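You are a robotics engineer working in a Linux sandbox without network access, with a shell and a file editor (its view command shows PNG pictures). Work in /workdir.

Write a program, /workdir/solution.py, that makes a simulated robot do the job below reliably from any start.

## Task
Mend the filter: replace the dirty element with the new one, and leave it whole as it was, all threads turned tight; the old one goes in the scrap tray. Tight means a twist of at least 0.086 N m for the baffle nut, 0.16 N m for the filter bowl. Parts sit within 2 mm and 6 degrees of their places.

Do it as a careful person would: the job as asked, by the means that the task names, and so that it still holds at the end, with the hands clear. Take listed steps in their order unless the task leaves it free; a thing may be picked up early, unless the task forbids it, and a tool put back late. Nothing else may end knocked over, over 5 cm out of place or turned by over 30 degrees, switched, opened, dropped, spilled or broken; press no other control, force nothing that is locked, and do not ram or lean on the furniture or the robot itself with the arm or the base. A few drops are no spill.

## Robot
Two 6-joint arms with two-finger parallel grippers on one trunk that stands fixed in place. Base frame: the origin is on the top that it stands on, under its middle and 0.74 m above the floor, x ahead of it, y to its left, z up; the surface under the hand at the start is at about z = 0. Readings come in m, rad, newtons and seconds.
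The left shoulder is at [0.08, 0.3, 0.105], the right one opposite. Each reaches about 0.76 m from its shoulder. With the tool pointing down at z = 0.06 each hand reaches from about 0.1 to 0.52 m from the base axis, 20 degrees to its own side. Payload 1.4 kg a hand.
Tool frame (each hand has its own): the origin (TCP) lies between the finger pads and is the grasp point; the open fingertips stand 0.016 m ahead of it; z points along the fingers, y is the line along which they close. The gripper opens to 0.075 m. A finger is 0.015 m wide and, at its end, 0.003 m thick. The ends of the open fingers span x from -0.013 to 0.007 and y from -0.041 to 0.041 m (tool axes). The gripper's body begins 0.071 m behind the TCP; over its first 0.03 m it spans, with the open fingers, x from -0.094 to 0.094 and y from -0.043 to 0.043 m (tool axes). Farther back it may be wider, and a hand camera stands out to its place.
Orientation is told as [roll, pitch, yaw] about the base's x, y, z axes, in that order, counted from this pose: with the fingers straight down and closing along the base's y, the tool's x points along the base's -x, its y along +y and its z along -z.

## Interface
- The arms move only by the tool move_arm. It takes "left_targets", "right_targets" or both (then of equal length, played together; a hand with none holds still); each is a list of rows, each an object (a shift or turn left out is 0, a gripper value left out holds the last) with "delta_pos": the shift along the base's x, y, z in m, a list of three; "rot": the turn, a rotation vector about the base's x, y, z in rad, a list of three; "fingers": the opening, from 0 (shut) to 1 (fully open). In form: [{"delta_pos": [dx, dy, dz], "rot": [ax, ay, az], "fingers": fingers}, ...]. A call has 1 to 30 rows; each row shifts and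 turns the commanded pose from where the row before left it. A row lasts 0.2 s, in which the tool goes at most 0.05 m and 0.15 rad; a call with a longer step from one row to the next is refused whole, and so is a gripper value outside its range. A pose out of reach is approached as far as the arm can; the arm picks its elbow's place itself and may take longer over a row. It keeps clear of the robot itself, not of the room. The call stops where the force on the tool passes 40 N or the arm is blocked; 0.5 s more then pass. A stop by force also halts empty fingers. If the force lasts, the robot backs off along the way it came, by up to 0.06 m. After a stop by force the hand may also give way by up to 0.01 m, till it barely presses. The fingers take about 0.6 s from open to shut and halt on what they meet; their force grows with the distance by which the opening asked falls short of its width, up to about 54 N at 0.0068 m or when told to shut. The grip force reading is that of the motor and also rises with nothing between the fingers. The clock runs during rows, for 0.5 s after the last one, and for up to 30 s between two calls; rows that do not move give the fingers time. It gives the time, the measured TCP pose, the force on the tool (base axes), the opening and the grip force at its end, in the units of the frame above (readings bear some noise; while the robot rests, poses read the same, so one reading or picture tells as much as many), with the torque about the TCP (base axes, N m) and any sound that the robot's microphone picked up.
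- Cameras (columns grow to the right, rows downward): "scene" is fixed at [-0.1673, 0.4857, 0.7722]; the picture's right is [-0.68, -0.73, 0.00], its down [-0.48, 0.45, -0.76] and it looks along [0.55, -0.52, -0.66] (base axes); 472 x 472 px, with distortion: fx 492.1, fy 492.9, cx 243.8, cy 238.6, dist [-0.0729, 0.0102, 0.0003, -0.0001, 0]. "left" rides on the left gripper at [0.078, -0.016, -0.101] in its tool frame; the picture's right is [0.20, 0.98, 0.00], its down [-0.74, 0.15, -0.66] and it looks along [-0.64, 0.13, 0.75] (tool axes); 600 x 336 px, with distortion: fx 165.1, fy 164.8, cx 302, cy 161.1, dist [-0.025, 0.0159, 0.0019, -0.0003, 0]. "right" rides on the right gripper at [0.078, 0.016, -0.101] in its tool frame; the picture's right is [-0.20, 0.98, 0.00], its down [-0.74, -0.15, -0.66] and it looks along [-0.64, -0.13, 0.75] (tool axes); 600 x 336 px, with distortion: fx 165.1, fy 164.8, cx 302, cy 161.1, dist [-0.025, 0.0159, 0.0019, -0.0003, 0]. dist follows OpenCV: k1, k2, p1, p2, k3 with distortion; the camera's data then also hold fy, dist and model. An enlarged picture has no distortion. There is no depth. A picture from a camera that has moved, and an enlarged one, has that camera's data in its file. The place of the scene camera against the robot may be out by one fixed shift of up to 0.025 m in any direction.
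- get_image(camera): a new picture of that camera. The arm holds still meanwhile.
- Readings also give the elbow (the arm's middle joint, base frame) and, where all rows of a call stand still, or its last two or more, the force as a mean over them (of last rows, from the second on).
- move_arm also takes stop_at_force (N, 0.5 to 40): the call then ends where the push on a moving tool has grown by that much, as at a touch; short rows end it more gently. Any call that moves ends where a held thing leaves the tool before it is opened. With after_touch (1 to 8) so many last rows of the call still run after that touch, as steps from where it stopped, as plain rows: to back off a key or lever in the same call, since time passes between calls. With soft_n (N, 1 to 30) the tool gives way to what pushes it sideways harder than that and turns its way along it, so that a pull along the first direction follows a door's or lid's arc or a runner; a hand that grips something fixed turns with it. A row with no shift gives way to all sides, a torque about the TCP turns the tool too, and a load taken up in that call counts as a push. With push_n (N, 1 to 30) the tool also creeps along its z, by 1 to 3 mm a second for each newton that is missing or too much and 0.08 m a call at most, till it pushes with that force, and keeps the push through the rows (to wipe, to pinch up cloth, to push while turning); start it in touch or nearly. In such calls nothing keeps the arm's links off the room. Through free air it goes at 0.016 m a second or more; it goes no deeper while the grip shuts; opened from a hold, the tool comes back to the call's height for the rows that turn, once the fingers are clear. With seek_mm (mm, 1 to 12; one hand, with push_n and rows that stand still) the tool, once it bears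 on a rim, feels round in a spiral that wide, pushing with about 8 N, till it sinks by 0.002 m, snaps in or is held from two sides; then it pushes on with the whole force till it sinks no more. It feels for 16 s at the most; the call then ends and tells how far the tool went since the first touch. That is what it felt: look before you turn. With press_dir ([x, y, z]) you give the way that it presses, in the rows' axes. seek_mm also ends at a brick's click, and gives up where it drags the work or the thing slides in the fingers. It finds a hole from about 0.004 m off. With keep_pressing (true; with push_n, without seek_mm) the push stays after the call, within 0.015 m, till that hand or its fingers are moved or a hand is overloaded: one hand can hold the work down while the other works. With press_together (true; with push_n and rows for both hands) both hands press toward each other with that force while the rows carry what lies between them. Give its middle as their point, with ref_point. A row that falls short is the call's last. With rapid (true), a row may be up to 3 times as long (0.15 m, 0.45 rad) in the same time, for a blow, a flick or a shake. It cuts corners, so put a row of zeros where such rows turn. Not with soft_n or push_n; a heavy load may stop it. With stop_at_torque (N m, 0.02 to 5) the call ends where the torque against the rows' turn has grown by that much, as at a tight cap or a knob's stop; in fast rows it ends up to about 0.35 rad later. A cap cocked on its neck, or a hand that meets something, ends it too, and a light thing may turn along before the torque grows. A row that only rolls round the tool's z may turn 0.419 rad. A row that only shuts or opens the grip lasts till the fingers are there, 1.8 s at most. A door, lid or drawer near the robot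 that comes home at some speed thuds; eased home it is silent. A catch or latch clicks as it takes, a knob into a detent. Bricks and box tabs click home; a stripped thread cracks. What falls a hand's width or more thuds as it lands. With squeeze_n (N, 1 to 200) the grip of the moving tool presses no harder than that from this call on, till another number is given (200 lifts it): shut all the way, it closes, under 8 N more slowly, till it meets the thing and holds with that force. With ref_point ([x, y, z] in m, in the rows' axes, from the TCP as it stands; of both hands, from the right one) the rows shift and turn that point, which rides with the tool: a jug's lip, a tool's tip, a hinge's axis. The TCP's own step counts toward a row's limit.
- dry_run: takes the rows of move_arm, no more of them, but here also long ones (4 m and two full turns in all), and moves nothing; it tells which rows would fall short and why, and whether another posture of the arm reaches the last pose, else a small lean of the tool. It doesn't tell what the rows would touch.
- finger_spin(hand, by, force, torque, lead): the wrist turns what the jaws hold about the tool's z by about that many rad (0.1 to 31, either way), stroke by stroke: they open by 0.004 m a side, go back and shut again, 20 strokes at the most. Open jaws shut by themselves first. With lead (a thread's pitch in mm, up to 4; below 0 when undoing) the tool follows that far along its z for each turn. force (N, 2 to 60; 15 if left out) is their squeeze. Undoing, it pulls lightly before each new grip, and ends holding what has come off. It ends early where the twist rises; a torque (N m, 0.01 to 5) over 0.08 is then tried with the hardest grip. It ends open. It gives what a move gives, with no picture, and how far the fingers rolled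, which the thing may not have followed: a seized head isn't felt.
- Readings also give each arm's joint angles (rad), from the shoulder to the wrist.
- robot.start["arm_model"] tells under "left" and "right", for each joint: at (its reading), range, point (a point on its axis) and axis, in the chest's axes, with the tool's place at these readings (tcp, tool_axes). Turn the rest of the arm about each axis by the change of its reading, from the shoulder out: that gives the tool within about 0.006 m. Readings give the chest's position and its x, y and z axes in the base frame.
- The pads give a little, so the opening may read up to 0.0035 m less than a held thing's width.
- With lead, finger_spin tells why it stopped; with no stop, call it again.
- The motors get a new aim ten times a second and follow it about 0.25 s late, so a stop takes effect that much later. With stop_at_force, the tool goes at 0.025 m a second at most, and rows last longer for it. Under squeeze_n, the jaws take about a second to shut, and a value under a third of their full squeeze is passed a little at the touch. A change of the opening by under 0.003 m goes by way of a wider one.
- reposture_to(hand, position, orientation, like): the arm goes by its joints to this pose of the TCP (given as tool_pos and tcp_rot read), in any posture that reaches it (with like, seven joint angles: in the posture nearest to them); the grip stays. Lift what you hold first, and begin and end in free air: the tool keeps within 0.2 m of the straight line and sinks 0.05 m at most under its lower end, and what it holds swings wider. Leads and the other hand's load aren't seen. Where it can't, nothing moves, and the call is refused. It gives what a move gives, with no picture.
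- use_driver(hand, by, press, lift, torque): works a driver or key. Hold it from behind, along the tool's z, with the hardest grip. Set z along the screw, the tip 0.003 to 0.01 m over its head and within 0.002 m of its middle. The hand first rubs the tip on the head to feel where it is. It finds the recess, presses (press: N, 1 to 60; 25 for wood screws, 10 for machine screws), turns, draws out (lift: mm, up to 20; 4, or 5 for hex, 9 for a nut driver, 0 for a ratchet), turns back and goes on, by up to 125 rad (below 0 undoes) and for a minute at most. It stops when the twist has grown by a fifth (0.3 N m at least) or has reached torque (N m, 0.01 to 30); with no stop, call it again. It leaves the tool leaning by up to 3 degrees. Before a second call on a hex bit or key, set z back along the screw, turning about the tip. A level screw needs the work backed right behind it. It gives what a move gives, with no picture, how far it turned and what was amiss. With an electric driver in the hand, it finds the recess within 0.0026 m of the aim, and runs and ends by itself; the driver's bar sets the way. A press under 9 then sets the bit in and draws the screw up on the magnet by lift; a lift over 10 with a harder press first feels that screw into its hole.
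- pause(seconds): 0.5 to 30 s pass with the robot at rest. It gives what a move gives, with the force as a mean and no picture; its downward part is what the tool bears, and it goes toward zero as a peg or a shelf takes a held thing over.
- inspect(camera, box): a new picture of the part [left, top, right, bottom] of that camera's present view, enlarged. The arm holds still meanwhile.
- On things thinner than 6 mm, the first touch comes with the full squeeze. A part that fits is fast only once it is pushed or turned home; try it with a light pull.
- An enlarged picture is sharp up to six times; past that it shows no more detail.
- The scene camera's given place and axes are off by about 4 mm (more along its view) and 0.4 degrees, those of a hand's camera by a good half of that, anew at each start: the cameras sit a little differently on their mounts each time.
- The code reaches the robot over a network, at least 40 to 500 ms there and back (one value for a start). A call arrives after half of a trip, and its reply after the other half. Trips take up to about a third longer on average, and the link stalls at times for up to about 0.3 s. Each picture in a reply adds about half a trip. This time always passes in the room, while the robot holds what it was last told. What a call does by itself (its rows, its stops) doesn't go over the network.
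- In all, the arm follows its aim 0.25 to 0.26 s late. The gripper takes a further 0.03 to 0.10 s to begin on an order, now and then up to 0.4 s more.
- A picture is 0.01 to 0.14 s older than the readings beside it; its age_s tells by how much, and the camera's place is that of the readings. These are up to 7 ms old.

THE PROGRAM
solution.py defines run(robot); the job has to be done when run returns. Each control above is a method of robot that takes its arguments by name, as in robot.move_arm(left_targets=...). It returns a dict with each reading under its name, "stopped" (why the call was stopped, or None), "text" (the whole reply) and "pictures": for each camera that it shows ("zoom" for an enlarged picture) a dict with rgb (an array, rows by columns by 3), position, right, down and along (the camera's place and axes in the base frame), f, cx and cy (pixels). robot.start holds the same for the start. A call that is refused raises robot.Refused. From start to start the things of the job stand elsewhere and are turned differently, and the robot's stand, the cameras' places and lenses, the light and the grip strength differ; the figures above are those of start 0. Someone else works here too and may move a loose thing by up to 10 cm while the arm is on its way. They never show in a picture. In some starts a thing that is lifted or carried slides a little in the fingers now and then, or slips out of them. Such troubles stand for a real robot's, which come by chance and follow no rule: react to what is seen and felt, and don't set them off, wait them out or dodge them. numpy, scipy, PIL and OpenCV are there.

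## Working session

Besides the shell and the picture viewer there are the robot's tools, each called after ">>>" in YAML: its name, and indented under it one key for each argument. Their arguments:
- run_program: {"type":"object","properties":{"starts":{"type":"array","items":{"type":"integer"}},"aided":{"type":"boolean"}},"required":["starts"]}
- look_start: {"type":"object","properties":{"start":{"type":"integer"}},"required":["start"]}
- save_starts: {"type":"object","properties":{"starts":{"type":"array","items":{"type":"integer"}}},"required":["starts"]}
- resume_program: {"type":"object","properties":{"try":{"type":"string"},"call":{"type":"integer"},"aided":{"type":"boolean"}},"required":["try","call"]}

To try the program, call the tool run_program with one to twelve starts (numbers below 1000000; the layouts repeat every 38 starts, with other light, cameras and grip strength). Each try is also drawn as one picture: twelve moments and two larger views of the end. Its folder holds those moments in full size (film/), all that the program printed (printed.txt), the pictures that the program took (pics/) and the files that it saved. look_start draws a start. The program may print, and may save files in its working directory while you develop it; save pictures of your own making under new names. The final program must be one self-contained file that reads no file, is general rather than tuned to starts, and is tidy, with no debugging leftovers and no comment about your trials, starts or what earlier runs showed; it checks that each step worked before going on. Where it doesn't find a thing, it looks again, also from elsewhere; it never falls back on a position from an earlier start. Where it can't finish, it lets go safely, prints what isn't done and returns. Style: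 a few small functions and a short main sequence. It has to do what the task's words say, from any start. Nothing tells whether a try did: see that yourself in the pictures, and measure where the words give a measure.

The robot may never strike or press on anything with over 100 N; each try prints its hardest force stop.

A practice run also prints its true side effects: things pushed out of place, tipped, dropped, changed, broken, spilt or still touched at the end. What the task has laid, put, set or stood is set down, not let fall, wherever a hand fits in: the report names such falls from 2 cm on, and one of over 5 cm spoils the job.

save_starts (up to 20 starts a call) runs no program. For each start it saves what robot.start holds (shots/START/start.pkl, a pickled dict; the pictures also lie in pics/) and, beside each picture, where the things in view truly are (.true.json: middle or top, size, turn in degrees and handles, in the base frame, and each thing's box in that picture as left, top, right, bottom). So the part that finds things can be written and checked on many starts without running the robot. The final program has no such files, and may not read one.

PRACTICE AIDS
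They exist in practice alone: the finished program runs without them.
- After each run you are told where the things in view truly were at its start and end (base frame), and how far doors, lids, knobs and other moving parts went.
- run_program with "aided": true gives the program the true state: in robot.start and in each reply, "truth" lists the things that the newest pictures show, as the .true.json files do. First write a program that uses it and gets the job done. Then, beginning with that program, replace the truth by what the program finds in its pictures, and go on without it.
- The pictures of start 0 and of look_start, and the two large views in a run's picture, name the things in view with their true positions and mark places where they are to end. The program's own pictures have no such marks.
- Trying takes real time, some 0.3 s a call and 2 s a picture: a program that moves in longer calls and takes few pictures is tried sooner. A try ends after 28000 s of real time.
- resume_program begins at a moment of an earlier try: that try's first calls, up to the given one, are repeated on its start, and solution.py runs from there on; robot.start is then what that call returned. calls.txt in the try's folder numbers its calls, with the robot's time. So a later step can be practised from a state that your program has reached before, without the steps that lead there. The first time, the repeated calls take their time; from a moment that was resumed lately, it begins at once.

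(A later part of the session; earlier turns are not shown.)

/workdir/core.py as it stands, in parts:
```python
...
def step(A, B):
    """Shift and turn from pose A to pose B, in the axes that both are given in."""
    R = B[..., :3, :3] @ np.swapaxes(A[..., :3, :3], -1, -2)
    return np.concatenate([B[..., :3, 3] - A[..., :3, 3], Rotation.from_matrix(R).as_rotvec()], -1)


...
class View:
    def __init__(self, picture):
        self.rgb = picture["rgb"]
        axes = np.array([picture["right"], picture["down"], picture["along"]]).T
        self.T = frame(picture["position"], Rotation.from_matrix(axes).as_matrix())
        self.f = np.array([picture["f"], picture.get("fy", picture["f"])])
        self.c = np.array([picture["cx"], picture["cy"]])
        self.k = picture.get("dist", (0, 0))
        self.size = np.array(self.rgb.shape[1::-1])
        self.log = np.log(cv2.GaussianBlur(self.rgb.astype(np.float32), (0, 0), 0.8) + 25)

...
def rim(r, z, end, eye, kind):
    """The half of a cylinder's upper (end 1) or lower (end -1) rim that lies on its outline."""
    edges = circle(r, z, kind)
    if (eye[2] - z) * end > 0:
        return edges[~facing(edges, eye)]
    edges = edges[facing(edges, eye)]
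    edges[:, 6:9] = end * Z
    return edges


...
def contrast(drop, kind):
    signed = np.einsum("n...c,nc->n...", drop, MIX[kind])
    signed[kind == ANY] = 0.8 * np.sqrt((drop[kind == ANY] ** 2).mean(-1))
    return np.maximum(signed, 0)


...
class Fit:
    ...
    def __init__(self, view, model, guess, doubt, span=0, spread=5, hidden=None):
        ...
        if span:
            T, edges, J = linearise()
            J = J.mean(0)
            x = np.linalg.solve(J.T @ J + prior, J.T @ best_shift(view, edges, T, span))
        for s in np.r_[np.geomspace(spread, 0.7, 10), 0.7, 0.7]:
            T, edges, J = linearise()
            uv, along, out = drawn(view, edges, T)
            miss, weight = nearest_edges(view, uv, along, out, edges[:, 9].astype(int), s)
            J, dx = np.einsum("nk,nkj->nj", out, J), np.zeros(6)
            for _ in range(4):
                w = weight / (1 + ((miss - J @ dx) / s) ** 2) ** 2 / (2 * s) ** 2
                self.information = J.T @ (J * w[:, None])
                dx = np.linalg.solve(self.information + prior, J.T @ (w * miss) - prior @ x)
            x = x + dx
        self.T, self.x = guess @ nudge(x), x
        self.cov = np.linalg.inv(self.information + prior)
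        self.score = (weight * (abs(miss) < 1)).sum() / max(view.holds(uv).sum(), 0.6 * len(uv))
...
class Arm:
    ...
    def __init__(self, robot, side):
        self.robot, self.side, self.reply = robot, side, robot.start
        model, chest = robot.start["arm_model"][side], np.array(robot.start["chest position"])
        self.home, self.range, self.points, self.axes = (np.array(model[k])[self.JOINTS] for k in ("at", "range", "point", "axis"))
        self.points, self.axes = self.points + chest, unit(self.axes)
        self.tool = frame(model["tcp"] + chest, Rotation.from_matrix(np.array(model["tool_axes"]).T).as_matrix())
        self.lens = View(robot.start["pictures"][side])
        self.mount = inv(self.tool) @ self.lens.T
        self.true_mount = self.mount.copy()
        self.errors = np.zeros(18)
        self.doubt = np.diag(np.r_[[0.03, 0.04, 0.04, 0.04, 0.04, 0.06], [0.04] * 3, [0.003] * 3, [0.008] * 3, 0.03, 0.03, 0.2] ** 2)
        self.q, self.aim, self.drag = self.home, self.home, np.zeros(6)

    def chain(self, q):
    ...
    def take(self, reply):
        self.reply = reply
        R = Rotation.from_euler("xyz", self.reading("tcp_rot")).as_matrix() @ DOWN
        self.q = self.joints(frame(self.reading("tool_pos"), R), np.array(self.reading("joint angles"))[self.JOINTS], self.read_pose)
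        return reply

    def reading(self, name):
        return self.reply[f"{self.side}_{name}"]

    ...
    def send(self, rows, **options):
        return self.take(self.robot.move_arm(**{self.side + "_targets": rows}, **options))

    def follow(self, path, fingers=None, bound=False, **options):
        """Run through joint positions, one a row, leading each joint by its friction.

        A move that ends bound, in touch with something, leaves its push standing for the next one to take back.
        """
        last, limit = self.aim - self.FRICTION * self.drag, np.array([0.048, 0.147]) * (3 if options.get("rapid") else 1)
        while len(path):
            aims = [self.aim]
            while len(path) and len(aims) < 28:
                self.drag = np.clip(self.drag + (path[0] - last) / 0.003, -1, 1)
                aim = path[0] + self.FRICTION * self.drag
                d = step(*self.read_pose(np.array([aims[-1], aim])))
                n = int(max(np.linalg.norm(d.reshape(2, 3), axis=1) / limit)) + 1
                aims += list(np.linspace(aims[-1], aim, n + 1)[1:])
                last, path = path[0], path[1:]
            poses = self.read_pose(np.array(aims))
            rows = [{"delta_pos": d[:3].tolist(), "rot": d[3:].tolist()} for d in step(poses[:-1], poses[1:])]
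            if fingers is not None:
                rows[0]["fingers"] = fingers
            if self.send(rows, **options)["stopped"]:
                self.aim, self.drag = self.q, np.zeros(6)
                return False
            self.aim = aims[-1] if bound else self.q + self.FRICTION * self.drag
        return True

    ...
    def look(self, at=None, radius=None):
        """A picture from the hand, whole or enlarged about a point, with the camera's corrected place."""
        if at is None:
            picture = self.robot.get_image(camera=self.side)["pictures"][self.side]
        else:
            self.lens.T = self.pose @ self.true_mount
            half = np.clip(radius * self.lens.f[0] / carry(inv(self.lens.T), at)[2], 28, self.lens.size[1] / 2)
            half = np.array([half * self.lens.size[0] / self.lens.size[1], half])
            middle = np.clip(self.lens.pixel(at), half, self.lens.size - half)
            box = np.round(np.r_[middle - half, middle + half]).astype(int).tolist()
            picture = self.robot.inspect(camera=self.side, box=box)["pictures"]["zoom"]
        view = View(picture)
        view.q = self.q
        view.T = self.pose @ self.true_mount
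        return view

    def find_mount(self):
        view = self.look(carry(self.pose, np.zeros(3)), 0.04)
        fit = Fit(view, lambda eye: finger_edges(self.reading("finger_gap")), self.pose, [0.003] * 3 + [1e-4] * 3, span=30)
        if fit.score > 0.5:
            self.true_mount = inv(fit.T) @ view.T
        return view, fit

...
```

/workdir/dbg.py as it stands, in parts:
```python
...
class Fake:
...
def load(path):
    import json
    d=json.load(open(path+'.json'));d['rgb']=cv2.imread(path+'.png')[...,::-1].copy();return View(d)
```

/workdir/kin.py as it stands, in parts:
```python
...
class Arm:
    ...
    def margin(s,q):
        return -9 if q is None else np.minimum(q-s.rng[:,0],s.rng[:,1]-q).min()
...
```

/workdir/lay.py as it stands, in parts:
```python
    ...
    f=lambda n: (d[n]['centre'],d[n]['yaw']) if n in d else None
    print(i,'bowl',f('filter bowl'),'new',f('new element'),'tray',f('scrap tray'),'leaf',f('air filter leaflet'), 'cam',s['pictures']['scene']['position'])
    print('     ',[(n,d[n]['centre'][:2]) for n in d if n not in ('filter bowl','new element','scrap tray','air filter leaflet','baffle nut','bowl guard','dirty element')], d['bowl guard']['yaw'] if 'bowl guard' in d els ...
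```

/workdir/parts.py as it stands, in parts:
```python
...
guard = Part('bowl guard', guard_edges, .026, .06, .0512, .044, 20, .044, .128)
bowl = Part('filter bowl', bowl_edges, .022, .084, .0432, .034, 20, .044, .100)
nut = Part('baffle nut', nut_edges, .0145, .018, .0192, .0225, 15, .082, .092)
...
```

View /tmp/s.png

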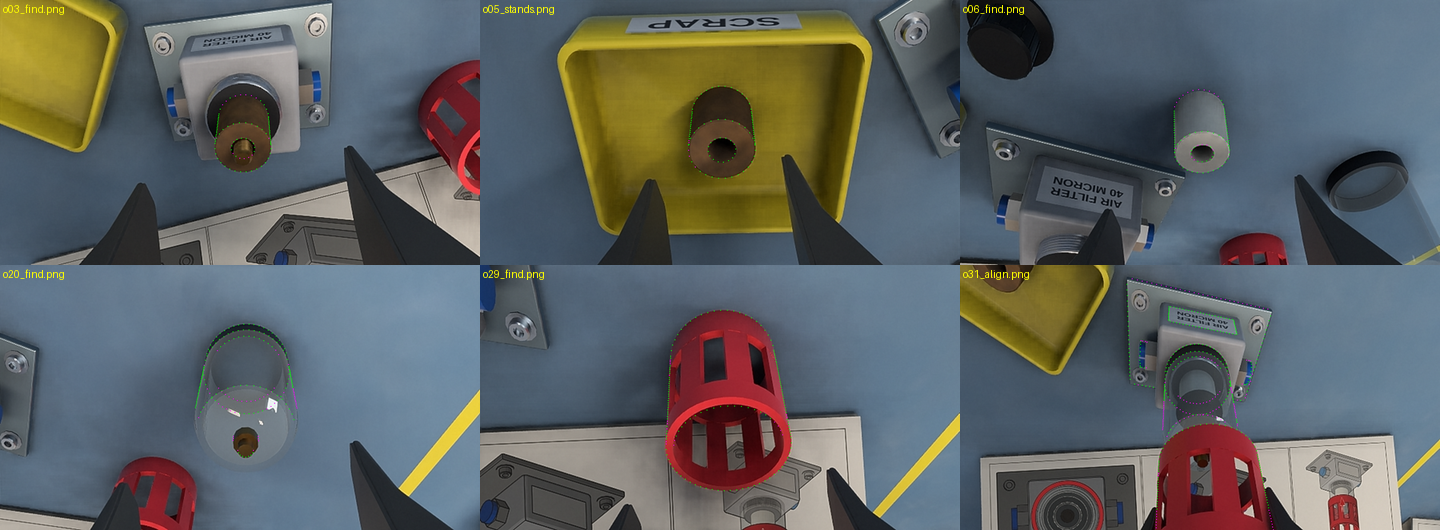

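```bash
cd /workdir && grep -l "left the tool" runs/*/printed.txt; grep -h -B3 -A2 "left the tool" runs/*/printed.txt | cut -c1-260; grep -h "heard" runs/*/printed.txt | cut -c1-220 | head; tail -14 runs/016_start31/printed.txt | cut -c1-200; python3 - <<'E'
import pickle,numpy as np
from dbg import *
s=pickle.load(open('shots/12/start.pkl','rb'))
a=Arm(Fake(s),'right');print(a.points,a.axes,a.home,a.range,sep='\n')
for q in ([0,-.25,1.75,1.45,1.57,0],[0,-.25,1.75,1.45,1.57,1.4],[0,-.45,1.95,1.45,1.57,0],[0,-.45,1.85,1.5,1.57,0],[0,-.5,1.9,1.4,1.57,0]):
    T,p,ax=a.chain(np.array(q));print(q,T[:3,3].round(3),T[:3,2].round(2),(T@a.mount)[:3,3].round(3),p[2].round(3))
E
```

```text
runs/012_start31/printed.txt
turned t 186.1 p [ -0.9   1.9 101.5] z [-0.2 -0. ] yaw 97.2 F [5.4, 2.0, 1.4] M [-0.01, -0.16, -0.09] gap 0.0278 17.7 
('baffle nut', [0.318, -0.275, 0.092], -87.0, 0)
pull t 188.3 p [  0.3   2.1 101.6] z [ 0. -0.] yaw 97.4 F [3.4, 0.4, 1.6] M [-0.01, 0.03, 0.02] gap 0.0278 17.7 stopped in row 3 (right hand): the force on the tool changed by as muc
grip t 197.9 p [  0.2   0.2 103.2] z [-0.3 -0.6] yaw -86.2 F [0.3, 1.0, -0.4] M [-0.07, 0.03, 0.03] gap 0.0192 14.7 stopped in row 1 (right hand): the held thing left the tool; the comma
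turned t 203.8 p [  0.5   0.7 103.8] z [-0.2 -0.3] yaw 97.4 F [3.2, -0.2, 2.3] M [-0.08, -0.04, -0.05] gap 0.0192 19.4 
('baffle nut', [0.318, -0.275, 0.093], 95.0, 0)
lift t 29.2 p [ -3.    0.7 135.3] z [17.   1.5] yaw 6.0 F [-1.1, -0.5, -2.6] M [0.04, -0.02, 0.03] gap 0.0512 17.9  heard: pop
guard t 859.4 p [-3.1 -0.1 84.1] z [15.5  7.1] yaw 22.8 F [1.4, 0.3, 7.0] M [-0.37, 0.02, 0.01] gap 0.0514 17.2  heard: snap
guard t 856.0 p [-3.2 -0.8 94.3] z [15.4  7.2] yaw 22.6 F [0.0, 0.1, 2.7] M [0.03, 0.1, 0.04] gap 0.0514 17.3 
   moved [-0.47  1.04 45.76] F [0.5, 0.0, 1.9]
guard t 857.2 p [-3.3 -0.7 87.2] z [15.4  7.3] yaw 22.7 F [0.5, 0.0, 1.9] M [0.04, 0.1, 0.01] gap 0.0514 17.4 
   moved [-0.45  1.36 43.18] F [-0.4, -0.2, 4.5]
guard t 858.2 p [-3.3 -0.4 84.6] z [15.4  7.3] yaw 22.7 F [-0.4, -0.2, 4.5] M [0.07, 0.06, 0.01] gap 0.0514 17.7 
   moved [-0.25  1.42 42.66] F [1.4, 0.3, 7.0]
guard t 859.4 p [-3.1 -0.1 84.1] z [15.5  7.1] yaw 22.8 F [1.4, 0.3, 7.0] M [-0.37, 0.02, 0.01] gap 0.0514 17.2  heard: snap
   moved [ 0.08  0.97 42.28] F [1.3, 1.3, 10.8]
guard t 860.6 p [-3.  -0.5 83.7] z [15.8  7. ] yaw 22.6 F [1.3, 1.3, 10.8] M [-0.16, 0.09, 0.04] gap 0.0514 17.6 
   moved [ 0.26  0.94 41.91] F [-0.3, 1.0, 15.5]
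guard t 862.2 p [-3.  -0.6 83.3] z [16.   7.1] yaw 22.6 F [-0.3, 1.0, 15.5] M [-0.1, 0.1, -0.04] gap 0.0514 17.7 
align [(0.56, [-1.5, -0.2, -0.5], [0.1, -0.1]), (0.61, [-0.7, -0.7, 0.7], [-0.5, 1.0])]
   err [ 0.94  0.46 43.23] tilt [0.2 0.3] ('bowl guard', [0.318, -0.275, 0.074], -90.0, 0)
('bowl guard', [0.318, -0.275, 0.074], -90.0, 0)
[[ 0.06   -0.3001  0.0642]
 [ 0.08   -0.2999  0.1051]
 [ 0.103  -0.2997  0.3681]
 [ 0.3552 -0.2974  0.3636]
 [ 0.3928 -0.2971  0.2886]
 [ 0.3524 -0.2972  0.2543]]
[[ 0.          0.          1.        ]
 [-0.00899964  0.9999595   0.        ]
 [-0.00899964  0.9999595   0.        ]
 [-0.00899964  0.9999595   0.        ]
 [-0.9996469  -0.00900042  0.02500117]
 [-0.02509886  0.00779965 -0.99965455]]
[0.00908 0.08709 1.74184 1.33762 1.56277 0.00942]
[[-2.58309  3.01942]
 [-1.53589  2.05949]
 [ 0.03491  3.05433]
 [-1.53589  1.53589]
 [ 0.03491  3.10669]
 [-2.05949  2.05949]]
[0, -0.25, 1.75, 1.45, 1.57, 0] [ 0.257 -0.3    0.194] [ 0.19  0.   -0.98] [ 0.162 -0.283  0.278] [ 0.015 -0.3    0.361]
[0, -0.25, 1.75, 1.45, 1.57, 1.4] [ 0.293 -0.257  0.201] [ 0.19  0.   -0.98] [ 0.277 -0.177  0.3  ] [ 0.015 -0.3    0.361]
[0, -0.45, 1.95, 1.45, 1.57, 0] [ 0.208 -0.3    0.176] [ 0.19  0.   -0.98] [ 0.112 -0.283  0.26 ] [-0.035 -0.3    0.343]
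[0, -0.45, 1.85, 1.5, 1.57, 0] [ 0.211 -0.3    0.2  ] [ 0.24  0.   -0.97] [ 0.112 -0.283  0.279] [-0.035 -0.3    0.343]
[0, -0.5, 1.9, 1.4, 1.57, 0] [ 0.224 -0.3    0.196] [ 0.33  0.   -0.94] [ 0.117 -0.283  0.265] [-0.047 -0.3    0.337]
```

```bash
cd /workdir && python3 - <<'E'
from dbg import *
import glob
fs=sorted(glob.glob('runs/016_start31/pics/*zoom*.png'));print(len(fs),fs[:6])
im=cv2.imread('runs/016_start31/o05_stands.png')[...,::-1].astype(np.float32)
M=np.float32([[1/3]*3,[1,-1,0],[.5,.5,-1]])
t=np.log(cv2.GaussianBlur(im,(0,0),2)+25)@M.T
tb=t[600,1150];print('table',tb)
for n,(v,u) in dict(side=(260,600),top=(410,600),top2=(370,660),trayfloor=(350,800),rim=(100,500),wall=(150,450)).items(): print(n,(t[v,u]-tb).round(2))
im=cv2.imread('runs/016_start31/o06_find.png')[...,::-1].astype(np.float32);t=np.log(cv2.GaussianBlur(im,(0,0),2)+25)@M.T
tb=t[200,800];print('table',tb)
for n,(v,u) in dict(side=(280,600),top=(410,600),nut=(100,120),ring=(395,1000),head=(400,300)).items(): print(n,(t[v,u]-tb).round(2))
im=cv2.imread('runs/016_start31/o03_find.png')[...,::-1].astype(np.float32);t=np.log(cv2.GaussianBlur(im,(0,0),2)+25)@M.T
tb=t[200,950];print('table',tb)
for n,(v,u) in dict(side=(275,600),top=(380,655),guard=(200,1130)).items(): print(n,(t[v,u]-tb).round(2))
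E
```

```text
65 ['runs/016_start31/pics/205_zoom.png', 'runs/016_start31/pics/206_zoom.png', 'runs/016_start31/pics/212_zoom.png', 'runs/016_start31/pics/216_zoom.png', 'runs/016_start31/pics/222_zoom.png', 'runs/016_start31/pics/230_zoom.png']
table [ 4.8757043  -0.14867258 -0.19711447]
side [-0.79  0.32  0.51]
top [-0.6   0.36  0.54]
top2 [-0.56  0.38  0.58]
trayfloor [-0.21  0.26  1.13]
rim [0.08 0.24 1.23]
wall [-0.25  0.27  1.19]
table [ 4.8700695  -0.16469383 -0.22172546]
side [-0.02  0.1   0.15]
top [0.07 0.18 0.25]
nut [-1.    0.17  0.21]
ring [-1.37  0.09  0.1 ]
head [-0.59  0.08  0.13]
table [ 4.9258766  -0.1496954  -0.19397688]
side [-0.67  0.33  0.53]
top [-0.62  0.38  0.57]
guard [-0.64  1.    0.45]
```

```bash
cd /workdir && cat > job.py <<'E'
"""Mend an air filter: take it apart, swap the element, and put it together again.

One arm does the work, guided by the camera on its hand. Things are found by colour and measured by fitting
their outlines; the filter itself is the target against which the arm's own errors are measured.
"""
from dataclasses import dataclass
from typing import Callable

import cv2
import numpy as np
from scipy import ndimage
from scipy.spatial.transform import Rotation

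X, Y, Z = np.eye(3)
DOWN = np.diag([-1.0, 1.0, -1.0])


class Setback(Exception):
    """A step did not work out."""


# Poses


def unit(v):
    return v / (np.linalg.norm(v, axis=-1, keepdims=True) + 1e-12)


def span(a, b):
    """Level distance between points."""
    return np.linalg.norm(a[..., :2] - b[..., :2], axis=-1)


def wrapped(angle):
    return (angle + np.pi) % (2 * np.pi) - np.pi


def turn(v):
    return Rotation.from_rotvec(v.reshape(-1, 3)).as_matrix().reshape(v.shape + (3,))


def frame(p=(0, 0, 0), R=np.eye(3)):
    p, R = np.asarray(p, float), np.asarray(R)
    T = np.zeros(np.broadcast_shapes(p.shape[:-1], R.shape[:-2]) + (4, 4))
    T[..., :3, :3], T[..., :3, 3], T[..., 3, 3] = R, p, 1
    return T


def standing(p, yaw=0.0):
    return frame(p, turn(np.multiply.outer(yaw, Z)))


def inv(T):
    return np.linalg.inv(T)


def nudge(x):
    return frame(x[..., :3], turn(x[..., 3:]))


def step(A, B):
    """Shift and turn from pose A to pose B, in the axes that both are given in."""
    R = B[..., :3, :3] @ np.swapaxes(A[..., :3, :3], -1, -2)
    rotation = Rotation.from_matrix(R.reshape(-1, 3, 3)).as_rotvec().reshape(R.shape[:-1])
    return np.concatenate([B[..., :3, 3] - A[..., :3, 3], rotation], -1)


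def offset(A, B):
    return step(np.eye(4), inv(A) @ B)


def carry(T, P):
    return P @ np.swapaxes(T[..., :3, :3], -1, -2) + (T[:3, 3] if T.ndim == 2 else T[..., None, :3, 3])


def raised(T, height):
    return frame(np.multiply.outer(height, Z)) @ T


def yaw_of(T):
    return np.arctan2(-T[..., 0, 1], T[..., 1, 1])


def hand_pose(p, yaw=0.0, tilt=0.0):
    return standing(p, yaw) @ frame(R=turn(np.multiply.outer(tilt, -Y)) @ DOWN)


def carrying(held, foot, yaw):
    """The pose of the hand, at this yaw, in which a part held like this stands upright with its foot there."""
    return standing(foot, yaw - yaw_of(inv(held))) @ inv(held)


# Pictures

TONES = np.float32([[1 / 3, 1 / 3, 1 / 3], [1, -1, 0], [0.5, 0.5, -1]])
COLOURS = {  # bounds on how much lighter, redder and yellower than the table
    "table": [(-0.55, 0.55), (-0.1, 0.1), (-0.12, 0.12)],
    "red": [(-2, 1), (0.6, 3), (-1, 3)],
    "yellow": [(-1, 1), (-1, 0.5), (0.8, 3)],
    "brown": [(-1.3, -0.2), (0.25, 0.6), (0.38, 0.8)],
    "white": [(-0.3, 2), (0.03, 0.3), (0.15, 0.55)],
    "black": [(-3, -0.6), (-0.2, 0.28), (-0.2, 0.4)],
}


class View:
    """A picture with its camera."""

    def __init__(self, picture, table=0):
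        axes = np.array([picture["right"], picture["down"], picture["along"]]).T
        self.T = frame(picture["position"], Rotation.from_matrix(axes).as_matrix())
        self.f = np.array([picture["f"], picture.get("fy", picture["f"])])
        self.c = np.array([picture["cx"], picture["cy"]])
        self.k = picture.get("dist", (0, 0))
        self.size = np.array(picture["rgb"].shape[1::-1])
        self.log = np.log(cv2.GaussianBlur(picture["rgb"].astype(np.float32), (0, 0), 0.8) + 25)
        self.table = table

    def bend(self, x):
        r = np.minimum((x * x).sum(-1, keepdims=True), 6)
        return 1 + self.k[0] * r + self.k[1] * r * r

    def pixel(self, P, T=np.eye(4)):
        d = carry(inv(self.T) @ T, P)
        x = d[..., :2] / np.maximum(d[..., 2:], 1e-3)
        return self.c + self.f * x * self.bend(x)

    def on_plane(self, uv, z):
        x = seen = (np.asarray(uv, float) - self.c) / self.f
        for _ in range(6):
            x = seen / self.bend(x)
        d = np.concatenate([x, np.ones_like(x[..., :1])], -1) @ self.T[:3, :3].T
        return self.T[:3, 3] + d * (z - self.T[2, 3]) / np.minimum(d[..., 2:], -1e-3)

    def holds(self, uv):
        return ((uv >= 2) & (uv <= self.size - 3)).all(-1)

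    def eye(self, T=np.eye(4)):
        return carry(inv(T), self.T[:3, 3])

    def floor(self):
        return self.on_plane(np.dstack(np.meshgrid(*map(np.arange, self.size))), 0)

    def table_tone(self):
        floor = self.floor()
        near = (span(floor, self.eye()) < 0.3) & (abs(floor[..., 0] - 0.2) < 0.1)
        return np.median(self.log[near] @ TONES.T, axis=0)

    def mask(self, colour):
        tones, (low, high) = cv2.blur(self.log, (3, 3)) @ TONES.T - self.table, np.transpose(COLOURS[colour])
        return ((tones > low) & (tones < high)).all(-1)

    def shows(self, colour, uv):
        u, v = np.moveaxis(np.clip(uv, 0, self.size - 1).round().astype(int), -1, 0)
        return self.mask(colour)[v, u] & self.holds(uv)

    def spots(self, thing, z):
        """Where, at this height, patches of the thing's colour and about its size lie; the likeliest first."""
        labels, _ = ndimage.label(ndimage.binary_closing(self.mask(thing.colour)))
        table, found = self.mask("table"), []
        for label in np.flatnonzero(np.bincount(labels.ravel())[1:] >= 12) + 1:
            patch = np.uint8(labels == label)
            spot = self.on_plane(np.argwhere(patch).mean(0)[::-1], z)
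            ahead = carry(inv(self.T), spot)
            size = patch.sum() * ahead[2] ** 3 / np.linalg.norm(ahead) / (np.pi * (thing.radius * self.f[0]) ** 2)
            around = table[cv2.dilate(patch, np.ones((11, 11))) > cv2.dilate(patch, np.ones((5, 5)))].mean()
            if 0.1 < size < 4 and span(spot, self.eye()) < 0.65 and (around > 0.3 or thing.colour in ("red", "yellow")):
                found.append((abs(np.log(size)) - around, spot))
        return [spot for _, spot in sorted(found, key=lambda entry: entry[0])]


# Outlines. A row of edges holds a point, the direction along the edge, the outward direction and the kind of contrast.

ANY, BRIGHT, DARK, RED, BLUE, BRASS = range(6)
MIX = np.float32([[0, 0, 0], [.33, .33, .33], [-.33, -.33, -.33], [.5, -.3, -.2], [-.6, 0, .6], [.4, .2, -.6]])


def line(a, b, out, kind, gap=0.002):
    a, b = np.array(a, float), np.array(b, float)
    n = max(2, int(np.linalg.norm(b - a) / gap))
    s = (np.arange(n)[:, None] + 0.5) / n
    return np.hstack([a + s * (b - a), np.tile(np.r_[unit(b - a), out, kind], (n, 1))])


def circle(r, z, kind, sign=1):
    a = np.linspace(0, 2 * np.pi, int(np.clip(r / 0.0004, 16, 56)), endpoint=False)[:, None]
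    d = np.cos(a) * X + np.sin(a) * Y
    return np.hstack([r * d + z * Z, np.cross(Z, d), sign * d, np.full_like(a, kind)])


def front(edges, eye, sign=1):
    return edges[sign * ((eye - edges[:, :3]) * edges[:, 6:9]).sum(1) > 0]


def rim(r, z, end, eye, kind):
    """The half of a cylinder's upper (end 1) or lower (end -1) rim that lies on its outline."""
    if (eye[2] - z) * end > 0:
        return front(circle(r, z, kind), eye, -1)
    edges = front(circle(r, z, kind), eye)
    edges[:, 6:9] = end * Z
    return edges


def flanks(r, low, high, eye, kind):
    e = unit(eye * [1, 1, 0])
    k = min(r / np.hypot(*eye[:2]), 1)
    sides = [k * e + s * np.sqrt(1 - k * k) * np.cross(Z, e) for s in (1, -1)]
    return np.vstack([line(r * d + low * Z, r * d + high * Z, d, kind, 0.0015) for d in sides])


def cylinder(r, low, high, eye, kind):
    return np.vstack([flanks(r, low, high, eye, kind), rim(r, low, -1, eye, kind), rim(r, high, 1, eye, kind)])


def placed(model, T, eye):
    edges, R = model(carry(inv(T), eye)), T[:3, :3].T
    return np.hstack([carry(T, edges[:, :3]), edges[:, 3:6] @ R, edges[:, 6:9] @ R, edges[:, 9:]])


def past_cylinder(edges, eye, r, low, high, T=np.eye(4)):
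    """Those of the edges that a cylinder does not hide."""
    P, eye = carry(inv(T), edges[:, :3]), carry(inv(T), eye)
    d = eye - P
    a, b = (d[:, :2] ** 2).sum(1), (P * d)[:, :2].sum(1)
    root = np.sqrt(np.maximum(b * b - a * ((P[:, :2] ** 2).sum(1) - r * r), 0))
    ends = (np.array([[low], [high]]) - P[:, 2]) / d[:, 2]
    return edges[np.maximum(np.maximum((-b - root) / a, ends.min(0)), 0.004) >= np.minimum((root - b) / a, ends.max(0))]


def past_box(edges, eye, low, high):
    a, b = ((np.array(corner) - edges[:, :3]) / (eye - edges[:, :3]) for corner in (low, high))
    return edges[np.maximum(np.minimum(a, b).max(1), 0.004) >= np.maximum(a, b).min(1)]


def head_edges(eye):
    """The filter's foot plate, the blue plugs in its ports and its label."""
    plugs = [frame(0.0245 * Z, turn(s * np.pi / 2 * X)) for s in (1, -1)]
    edges = [placed(lambda e: cylinder(0.008, 0.0355, 0.0395, e, BLUE), T, eye) for T in plugs]
    for out, along, a, b in [side for s in (1, -1) for side in ((s * X, Y, 0.035, 0.0475), (s * Y, X, 0.0495, 0.033))]:
        if not a < eye @ out < a + 0.02:
            middle = a * out + 0.004 * Z
            edges.append(line(middle - b * along, middle + b * along, out, BRIGHT if eye @ out > a else ANY, 0.003))
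    if eye[0] < -0.05:
        corners = [[-0.028, y, z] for y, z in ((-0.022, 0.014), (0.022, 0.014), (0.022, 0.036), (-0.022, 0.036))]
        edges += [line(corners[i], corners[i - 3], out, BRIGHT) for i, out in enumerate((-Z, Y, Z, -Y))]
    edges = past_box(np.vstack(edges), eye, [-0.0275, -0.0275, 0], [0.0275, 0.0275, 0.044])
    for T in plugs:
        edges = past_cylinder(past_cylinder(edges, eye, 0.0095, 0.028, 0.035, T), eye, 0.0077, 0.028, 0.039, T)
    return edges


def guard_edges(eye):
    return np.vstack([cylinder(0.026, 0, 0.06, eye, RED), front(circle(0.023, 0.06, RED, -1), eye, -1)])


def drain_edges(eye):
    return np.vstack([rim(0.003, 0.084, 1, eye, BRASS), flanks(0.005, 0.073, 0.078, eye, BRASS)])


def bowl_edges(eye):
    upper = front(circle(0.022, 0.0092, DARK), eye)
    upper[:, 6:9] = Z
    inner = np.vstack([front(circle(0.019, 0, DARK, -1), eye), front(circle(0.019, 0.0092, DARK, -1), eye, -1)])
    inner = inner[abs(inner[:, :3] @ np.cross(Z, unit(eye * [1, 1, 0]))) < 0.016]
    ring = [rim(0.022, 0, -1, eye, DARK), rim(0.022, 0.0092, 1, eye, DARK), upper, inner]
    return np.vstack(ring + [flanks(0.022, 0.012, 0.06, eye, ANY), front(circle(0.02, 0.07, BRIGHT), eye), drain_edges(eye)])


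def nut_edges(eye):
    flange = np.vstack([rim(0.0144, 0, -1, eye, DARK), rim(0.0144, 0.002, 1, eye, DARK)])
    knob = np.vstack([rim(0.01, 0.0174, 1, eye, DARK), flanks(0.01, 0.006, 0.017, eye, DARK)])
    beyond = knob[:, :3] + (knob[:, :3] - eye) * (knob[:, 2:3] - 0.002) / (eye[2] - knob[:, 2:3])
    return np.vstack([past_cylinder(flange, eye, 0.0105, 0.004, 0.018), knob[np.hypot(*beyond[:, :2].T) > 0.0148]])


def element_edges(eye):
    return np.vstack([cylinder(0.012, 0, 0.028, eye, ANY), front(circle(0.012, 0.028, ANY), eye), circle(0.005, 0.028, ANY)])


def tray_edges(eye):
    sides = [side for s in (1, -1) for side in ((s * X, Y, 0.05, 0.034), (s * Y, X, 0.04, 0.044))]
    middles = [a * out + (0 if eye @ out > a else 0.03) * Z for out, _, a, _ in sides]
    return np.vstack([line(m - b * along, m + b * along, out, BRASS, 0.003) for m, (out, along, _, b) in zip(middles, sides)])


def finger_edges(gap):
    edges = []
    for s in (1, -1):
        profile = (0.0003, 0.0152), (0.0029, 0.0152), (0.0087, -0.0135), (0.018, -0.034)
        a, b, c, d = [[0.0052, s * (gap / 2 + y), z] for y, z in profile]
        edges += [line(a, b, Z, DARK, 0.0003), line(b, c, s * Y, DARK, 0.001), line(c, d, s * Y, DARK, 0.001)]
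    return np.vstack(edges)


def filter_edges(stack):
    """The outline of the filter with these parts on it, the innermost first."""
    def model(eye):
        edges = head_edges(eye) if BOWL in stack else np.vstack([head_edges(eye), circle(0.0174, 0.054, DARK)])
        edges = past_cylinder(past_cylinder(edges, eye, 0.017, 0.044, 0.0535), eye, 0.0045, 0.054, 0.092)
        for part in stack:
            edges = past_cylinder(edges, eye, part.radius + 0.0005, part.seat, part.seat + part.height)
        shown = [(part.edges, part.seat) for part in stack[-1:]] + [(drain_edges, BOWL.seat)] * (GUARD in stack)
        return np.vstack([edges] + [placed(outline, frame(seat * Z), eye) for outline, seat in shown])
    return model


# The things of the job


@dataclass(frozen=True)
class Thing:
    name: str
    edges: Callable
    colour: str
    radius: float
    height: float
    width: float = 0  # the opening that reads when it is gripped
    grip: float = 0  # height of the TCP over its foot
    tilt: float = 0  # of the hand that takes it
    squeeze: float = 0
    seat: float = 0  # height of its foot when it sits on the filter
    mouth: float = 0  # height at which its foot is held up when it is not centred
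    turns: float = 0
    pitch: float = 0
    twist: float = 0  # the reading, with the wrist's friction, at which it is safely tight

    def held(self, tilt=0.0):
        return inv(hand_pose([0 if self is NUT else -0.002, 0, self.grip], 0.0, tilt))


GUARD = Thing("bowl guard", guard_edges, "red", 0.026, 0.06, 0.0512, 0.044, 0.3, 25, 0.044, 0.114)
BOWL = Thing("filter bowl", bowl_edges, "black", 0.022, 0.084, 0.0432, 0.034, 0, 30, 0.044, 0.0535, 2, 0.0025, 0.4)
NUT = Thing("baffle nut", nut_edges, "black", 0.0145, 0.018, 0.0192, 0.023, 0, 30, 0.082, 0.09, 6, 0.00125, 0.24)
OLD = Thing("dirty element", element_edges, "brown", 0.012, 0.028, 0.0232, 0.023, 0.3, 12, 0.054, 0.09)
NEW = Thing("new element", element_edges, "white", 0.012, 0.028, 0.0232, 0.023, 0.3, 12, 0.054, 0.09)
TRAY = Thing("scrap tray", tray_edges, "yellow", 0.055, 0.03)
STUD_TOP, TRAY_FLOOR = 0.09, 0.004


# Fitting an outline to a picture


def drawn(view, edges, T):
    uv = view.pixel(edges[:, :3], T)
    along = unit(view.pixel(edges[:, :3] + 1e-4 * edges[:, 3:6], T) - uv)
    out = along[:, ::-1] * [1, -1]
    out *= np.sign(((view.pixel(edges[:, :3] + 1e-4 * edges[:, 6:9], T) - uv) * out).sum(1))[:, None]
    return uv, along, out


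def contrast(drop, kind):
    signed = np.einsum("n...c,nc->n...", drop, MIX[kind])
    signed[kind == ANY] = 0.8 * np.sqrt((drop[kind == ANY] ** 2).mean(-1))
    return np.maximum(signed, 0)


def nearest_edges(view, uv, along, out, kind, spread):
    """How many pixels outward of each point the picture has an edge of its kind, and how clear that is."""
    reach = round(max(3 * spread, 3) + 2)
    s = np.arange(-reach, reach + 0.1, 0.5)
    scans = [np.float32(uv[:, None] + out[:, None] * s[:, None] + side * along[:, None]) for side in (-1.5, 0, 1.5)]
    colour = np.mean([cv2.remap(view.log, at, None, cv2.INTER_LINEAR, borderMode=cv2.BORDER_REPLICATE) for at in scans], 0)
    g = contrast(colour[:, :-4] - colour[:, 4:], kind)
    a, b, c, s = g[:, :-2], g[:, 1:-1], g[:, 2:], s[3:-3]
    merit = ((b >= a) & (b > c)) * b / (b + 0.08) * np.exp(-0.5 * (s / (spread + 0.7)) ** 2)
    best = np.arange(len(uv)), merit.argmax(1)
    a, b, c = a[best], b[best], c[best]
    miss = s[best[1]] + 0.5 * np.clip(0.5 * (a - c) / np.minimum(a - 2 * b + c, -1e-6), -0.5, 0.5)
    return miss, (merit[best] > 0) * view.holds(uv) * b * b / (b * b + 0.05 ** 2)


def best_shift(view, edges, T, search, coarse=3):
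    """The shift in pixels, up to search, that lays the most of these edges on edges of the picture."""
    uv, _, out = drawn(view, edges, T)
    small = cv2.resize(view.log, None, fx=1 / coarse, fy=1 / coarse, interpolation=cv2.INTER_AREA)
    m = int(search / coarse)
    du, dv = [np.pad(cv2.Sobel(small, cv2.CV_32F, *d, scale=-0.25), [(2 * m, 2 * m)] * 2 + [(0, 0)]) for d in ((1, 0), (0, 1))]
    cells = np.round((uv + 0.5) / coarse - 0.5).astype(int) + m
    inside = ((cells >= 0) & (cells < np.array(du.shape[1::-1]) - 2 * m)).all(1)
    votes = np.zeros((2 * m + 1, 2 * m + 1), np.float32)
    for (u, v), n, kind in zip(cells[inside], np.float32(out[inside]), edges[inside, 9:].astype(int)):
        window = np.s_[v:v + 2 * m + 1, u:u + 2 * m + 1]
        g = contrast((du[window] * n[0] + dv[window] * n[1])[None], kind)[0]
        votes += g / (g + 0.1)
    v, u = np.unravel_index(cv2.GaussianBlur(votes, (0, 0), 0.8).argmax(), votes.shape)
    return np.array([u - m, v - m]) * coarse


class Fit:
    """The pose T near a guess at which a model's edges lie on the picture's; score is the share that do."""

    def __init__(self, view, model, guess, doubt, search=0, spread=5):
        doubt = np.asarray(doubt, float)
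        prior = np.linalg.inv(np.diag(doubt ** 2) if doubt.ndim == 1 else doubt)
        x = np.zeros(6)

        def linearise():
            T = guess @ nudge(x)
            edges = model(view.eye(T))
            uv = np.array([view.pixel(edges[:, :3], U) for U in guess @ nudge(x + 1e-5 * np.eye(7, 6))])
            return T, edges, np.moveaxis(uv[:6] - uv[6], 0, -1) / 1e-5

        if search:
            T, edges, J = linearise()
            J = J.mean(0)
            x = np.linalg.solve(J.T @ J + prior, J.T @ best_shift(view, edges, T, search))
        for s in np.r_[np.geomspace(spread, 0.7, 10), 0.7, 0.7]:
            T, edges, J = linearise()
            uv, along, out = drawn(view, edges, T)
            miss, weight = nearest_edges(view, uv, along, out, edges[:, 9].astype(int), s)
            J, dx = np.einsum("nk,nkj->nj", out, J), np.zeros(6)
            for _ in range(4):
                w = weight / (1 + ((miss - J @ dx) / s) ** 2) ** 2 / (2 * s) ** 2
                self.cov = np.linalg.inv(J.T @ (J * w[:, None]) + prior)
                dx = self.cov @ (J.T @ (w * miss) - prior @ x)
            x = x + dx
        self.T, self.inside = guess @ nudge(x), uv - 3 * out
        self.score = (weight * (abs(miss) < 1)).sum() / max(view.holds(uv).sum(), 0.6 * len(uv))


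def best_fit(view, model, guesses, doubt, **options):
    return max((Fit(view, model, guess, doubt, **options) for guess in guesses), key=lambda fit: fit.score)


# One arm with its camera


class Arm:
    """Moves an arm by its true poses: those read, corrected by the errors that pictures of the filter have shown.

    The errors are offsets of the joints (6), their sag (3), the tool's misplacement (6) and the filter's place (3).
    """

    JOINTS = [0, 1, 3, 4, 5, 6]
    FRICTION = np.array([5, 9.5, 10, 7, 6.5, 7]) / 1000

    def __init__(self, robot, side):
        self.robot, self.side, self.reply, self.heard = robot, side, robot.start, ""
        model, chest = robot.start["arm_model"][side], np.array(robot.start["chest position"])
        self.home, self.range, points, axes = (np.array(model[key])[self.JOINTS] for key in ("at", "range", "point", "axis"))
        self.points, self.axes, self.base = points + chest, unit(axes), points[0] + chest
        self.tool = frame(model["tcp"] + chest, Rotation.from_matrix(np.array(model["tool_axes"]).T).as_matrix())
        self.lens = View(robot.start["pictures"][side])
        self.mount, self.table = inv(self.tool) @ self.lens.T, None
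        self.errors = np.zeros(18)
        self.doubt = np.diag(np.r_[0.03, [0.04] * 4, 0.06, [0.04] * 3, [0.003] * 3, [0.008] * 3, 0.03, 0.03, 0.2] ** 2)
        self.q, self.aim, self.drag = self.home, self.home, np.zeros(6)

    def chain(self, q):
        T, points, axes = np.eye(4), [], []
        for i in range(6):
            points.append(np.broadcast_to(T[..., :3, :3] @ self.points[i] + T[..., :3, 3], q.shape[:-1] + (3,)))
            axes.append(np.broadcast_to(T[..., :3, :3] @ self.axes[i], q.shape[:-1] + (3,)))
            R = turn((q[..., i] - self.home[i])[..., None] * self.axes[i])
            T = T @ frame(self.points[i] - R @ self.points[i], R)
        return T @ self.tool, np.stack(points, -2), np.stack(axes, -2)

    def read_pose(self, q):
        return self.chain(q)[0]

    def true_pose(self, q, errors=None):
        e = self.errors if errors is None else errors
        T, points, axes = self.chain(q)
        weight = T @ [-0.044, 0, -0.13, 1]
        sag = e[..., 6:9] * np.cross(axes, weight[..., None, :3] - points)[..., 1:4, 2]
        sag = np.concatenate([0 * sag[..., :1], sag, 0 * sag[..., :2]], -1)
        return self.read_pose(q + e[..., :6] + sag) @ nudge(e[..., 9:15])

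    @property
    def pose(self):
        return self.true_pose(self.q)

    def bearing(self, p):
        return np.arctan2(p[..., 1] - self.base[1], p[..., 0] - self.base[0])

    def posture(self, bearing, roll):
        """Joints that hold the hand high and near, looking down."""
        bearing, roll = np.broadcast_arrays(bearing * np.sign(self.axes[0, 2]), roll * np.sign(self.axes[5, 2]))
        return np.stack([bearing, *np.multiply.outer([-0.25, 1.75, 1.45, 1.57], np.ones(roll.shape)), roll], -1)

    def joints(self, T, q=None, pose=None):
        """Joints for these poses; not a number where there are none."""
        if q is None:
            bearing = self.bearing(T[..., :3, 3])
            q = self.posture(bearing, wrapped(yaw_of(T) - bearing))
        for _ in range(25):
            now, points, axes = self.chain(q)
            miss = step((pose or self.true_pose)(q), T)
            if abs(miss).max() < 2e-5:
                break
            J = np.concatenate([np.cross(axes, now[..., None, :3, 3] - points), axes], -1)
            dq = np.linalg.solve(J @ np.swapaxes(J, -1, -2) + 1e-4 * np.eye(6), J @ miss[..., None])[..., 0]
            q = q + dq / np.maximum(1, abs(dq).max(-1, keepdims=True) / 0.5)
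        return np.where(abs(miss).max(-1, keepdims=True) < 1e-3, q, np.nan)

    def slack(self, q):
        return np.nan_to_num(np.minimum(q - self.range[:, 0], self.range[:, 1] - q).min(-1), nan=-9)

    def reach(self, poses):
        """Joints for a row of poses, with the hand leaning outward by as little as the wrist needs."""
        axis = np.cross(unit((poses[:, :3, 3] - self.base) * [1, 1, 0]), Z)
        leans = turn(np.multiply.outer(np.arange(0, 1.2, 0.05), axis))
        q = self.joints(frame(poses[:, :3, 3], leans @ poses[:, :3, :3]))
        fits = self.slack(q) > 0.01
        if not fits.any(0).all():
            raise Setback("a place is out of reach")
        return q[fits.argmax(0), np.arange(len(poses))]

    def reading(self, name):
        return self.reply[f"{self.side}_{name}"]

    def send(self, rows, **options):
        self.reply = self.robot.move_arm(**{self.side + "_targets": rows}, **options)
        self.heard += self.reply["text"].partition("heard")[2]
        R = Rotation.from_euler("xyz", self.reading("tcp_rot")).as_matrix() @ DOWN
        rough = np.array(self.reading("joint angles"))[self.JOINTS]
        self.q = self.joints(frame(self.reading("tool_pos"), R), rough, self.read_pose)
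        if self.reply["stopped"]:
            self.aim, self.drag = self.q, np.zeros(6)
        return self.reply["stopped"]

    def follow(self, path, gap=None, bound=False, **options):
        """Run through joint positions, one a row, leading each joint by its friction; false if a twist ended it.

        A move that ends bound, in touch with something, leaves its push standing for the next one to take back.
        """
        if self.slack(path).min() < -0.02:
            raise Setback("a place is out of reach")
        last, limit = self.aim - self.FRICTION * self.drag, np.array([0.048, 0.147]) * (3 if options.get("rapid") else 1)
        while len(path):
            aims = [self.aim]
            while len(path) and len(aims) < 28:
                self.drag = np.clip(self.drag + (path[0] - last) / 0.003, -1, 1)
                aim = path[0] + self.FRICTION * self.drag
                d = step(*self.read_pose(np.array([aims[-1], aim])))
                aims += list(np.linspace(aims[-1], aim, int(max(np.linalg.norm(d.reshape(2, 3), axis=1) / limit)) + 2)[1:])
                last, path = path[0], path[1:]
            poses = self.read_pose(np.array(aims))
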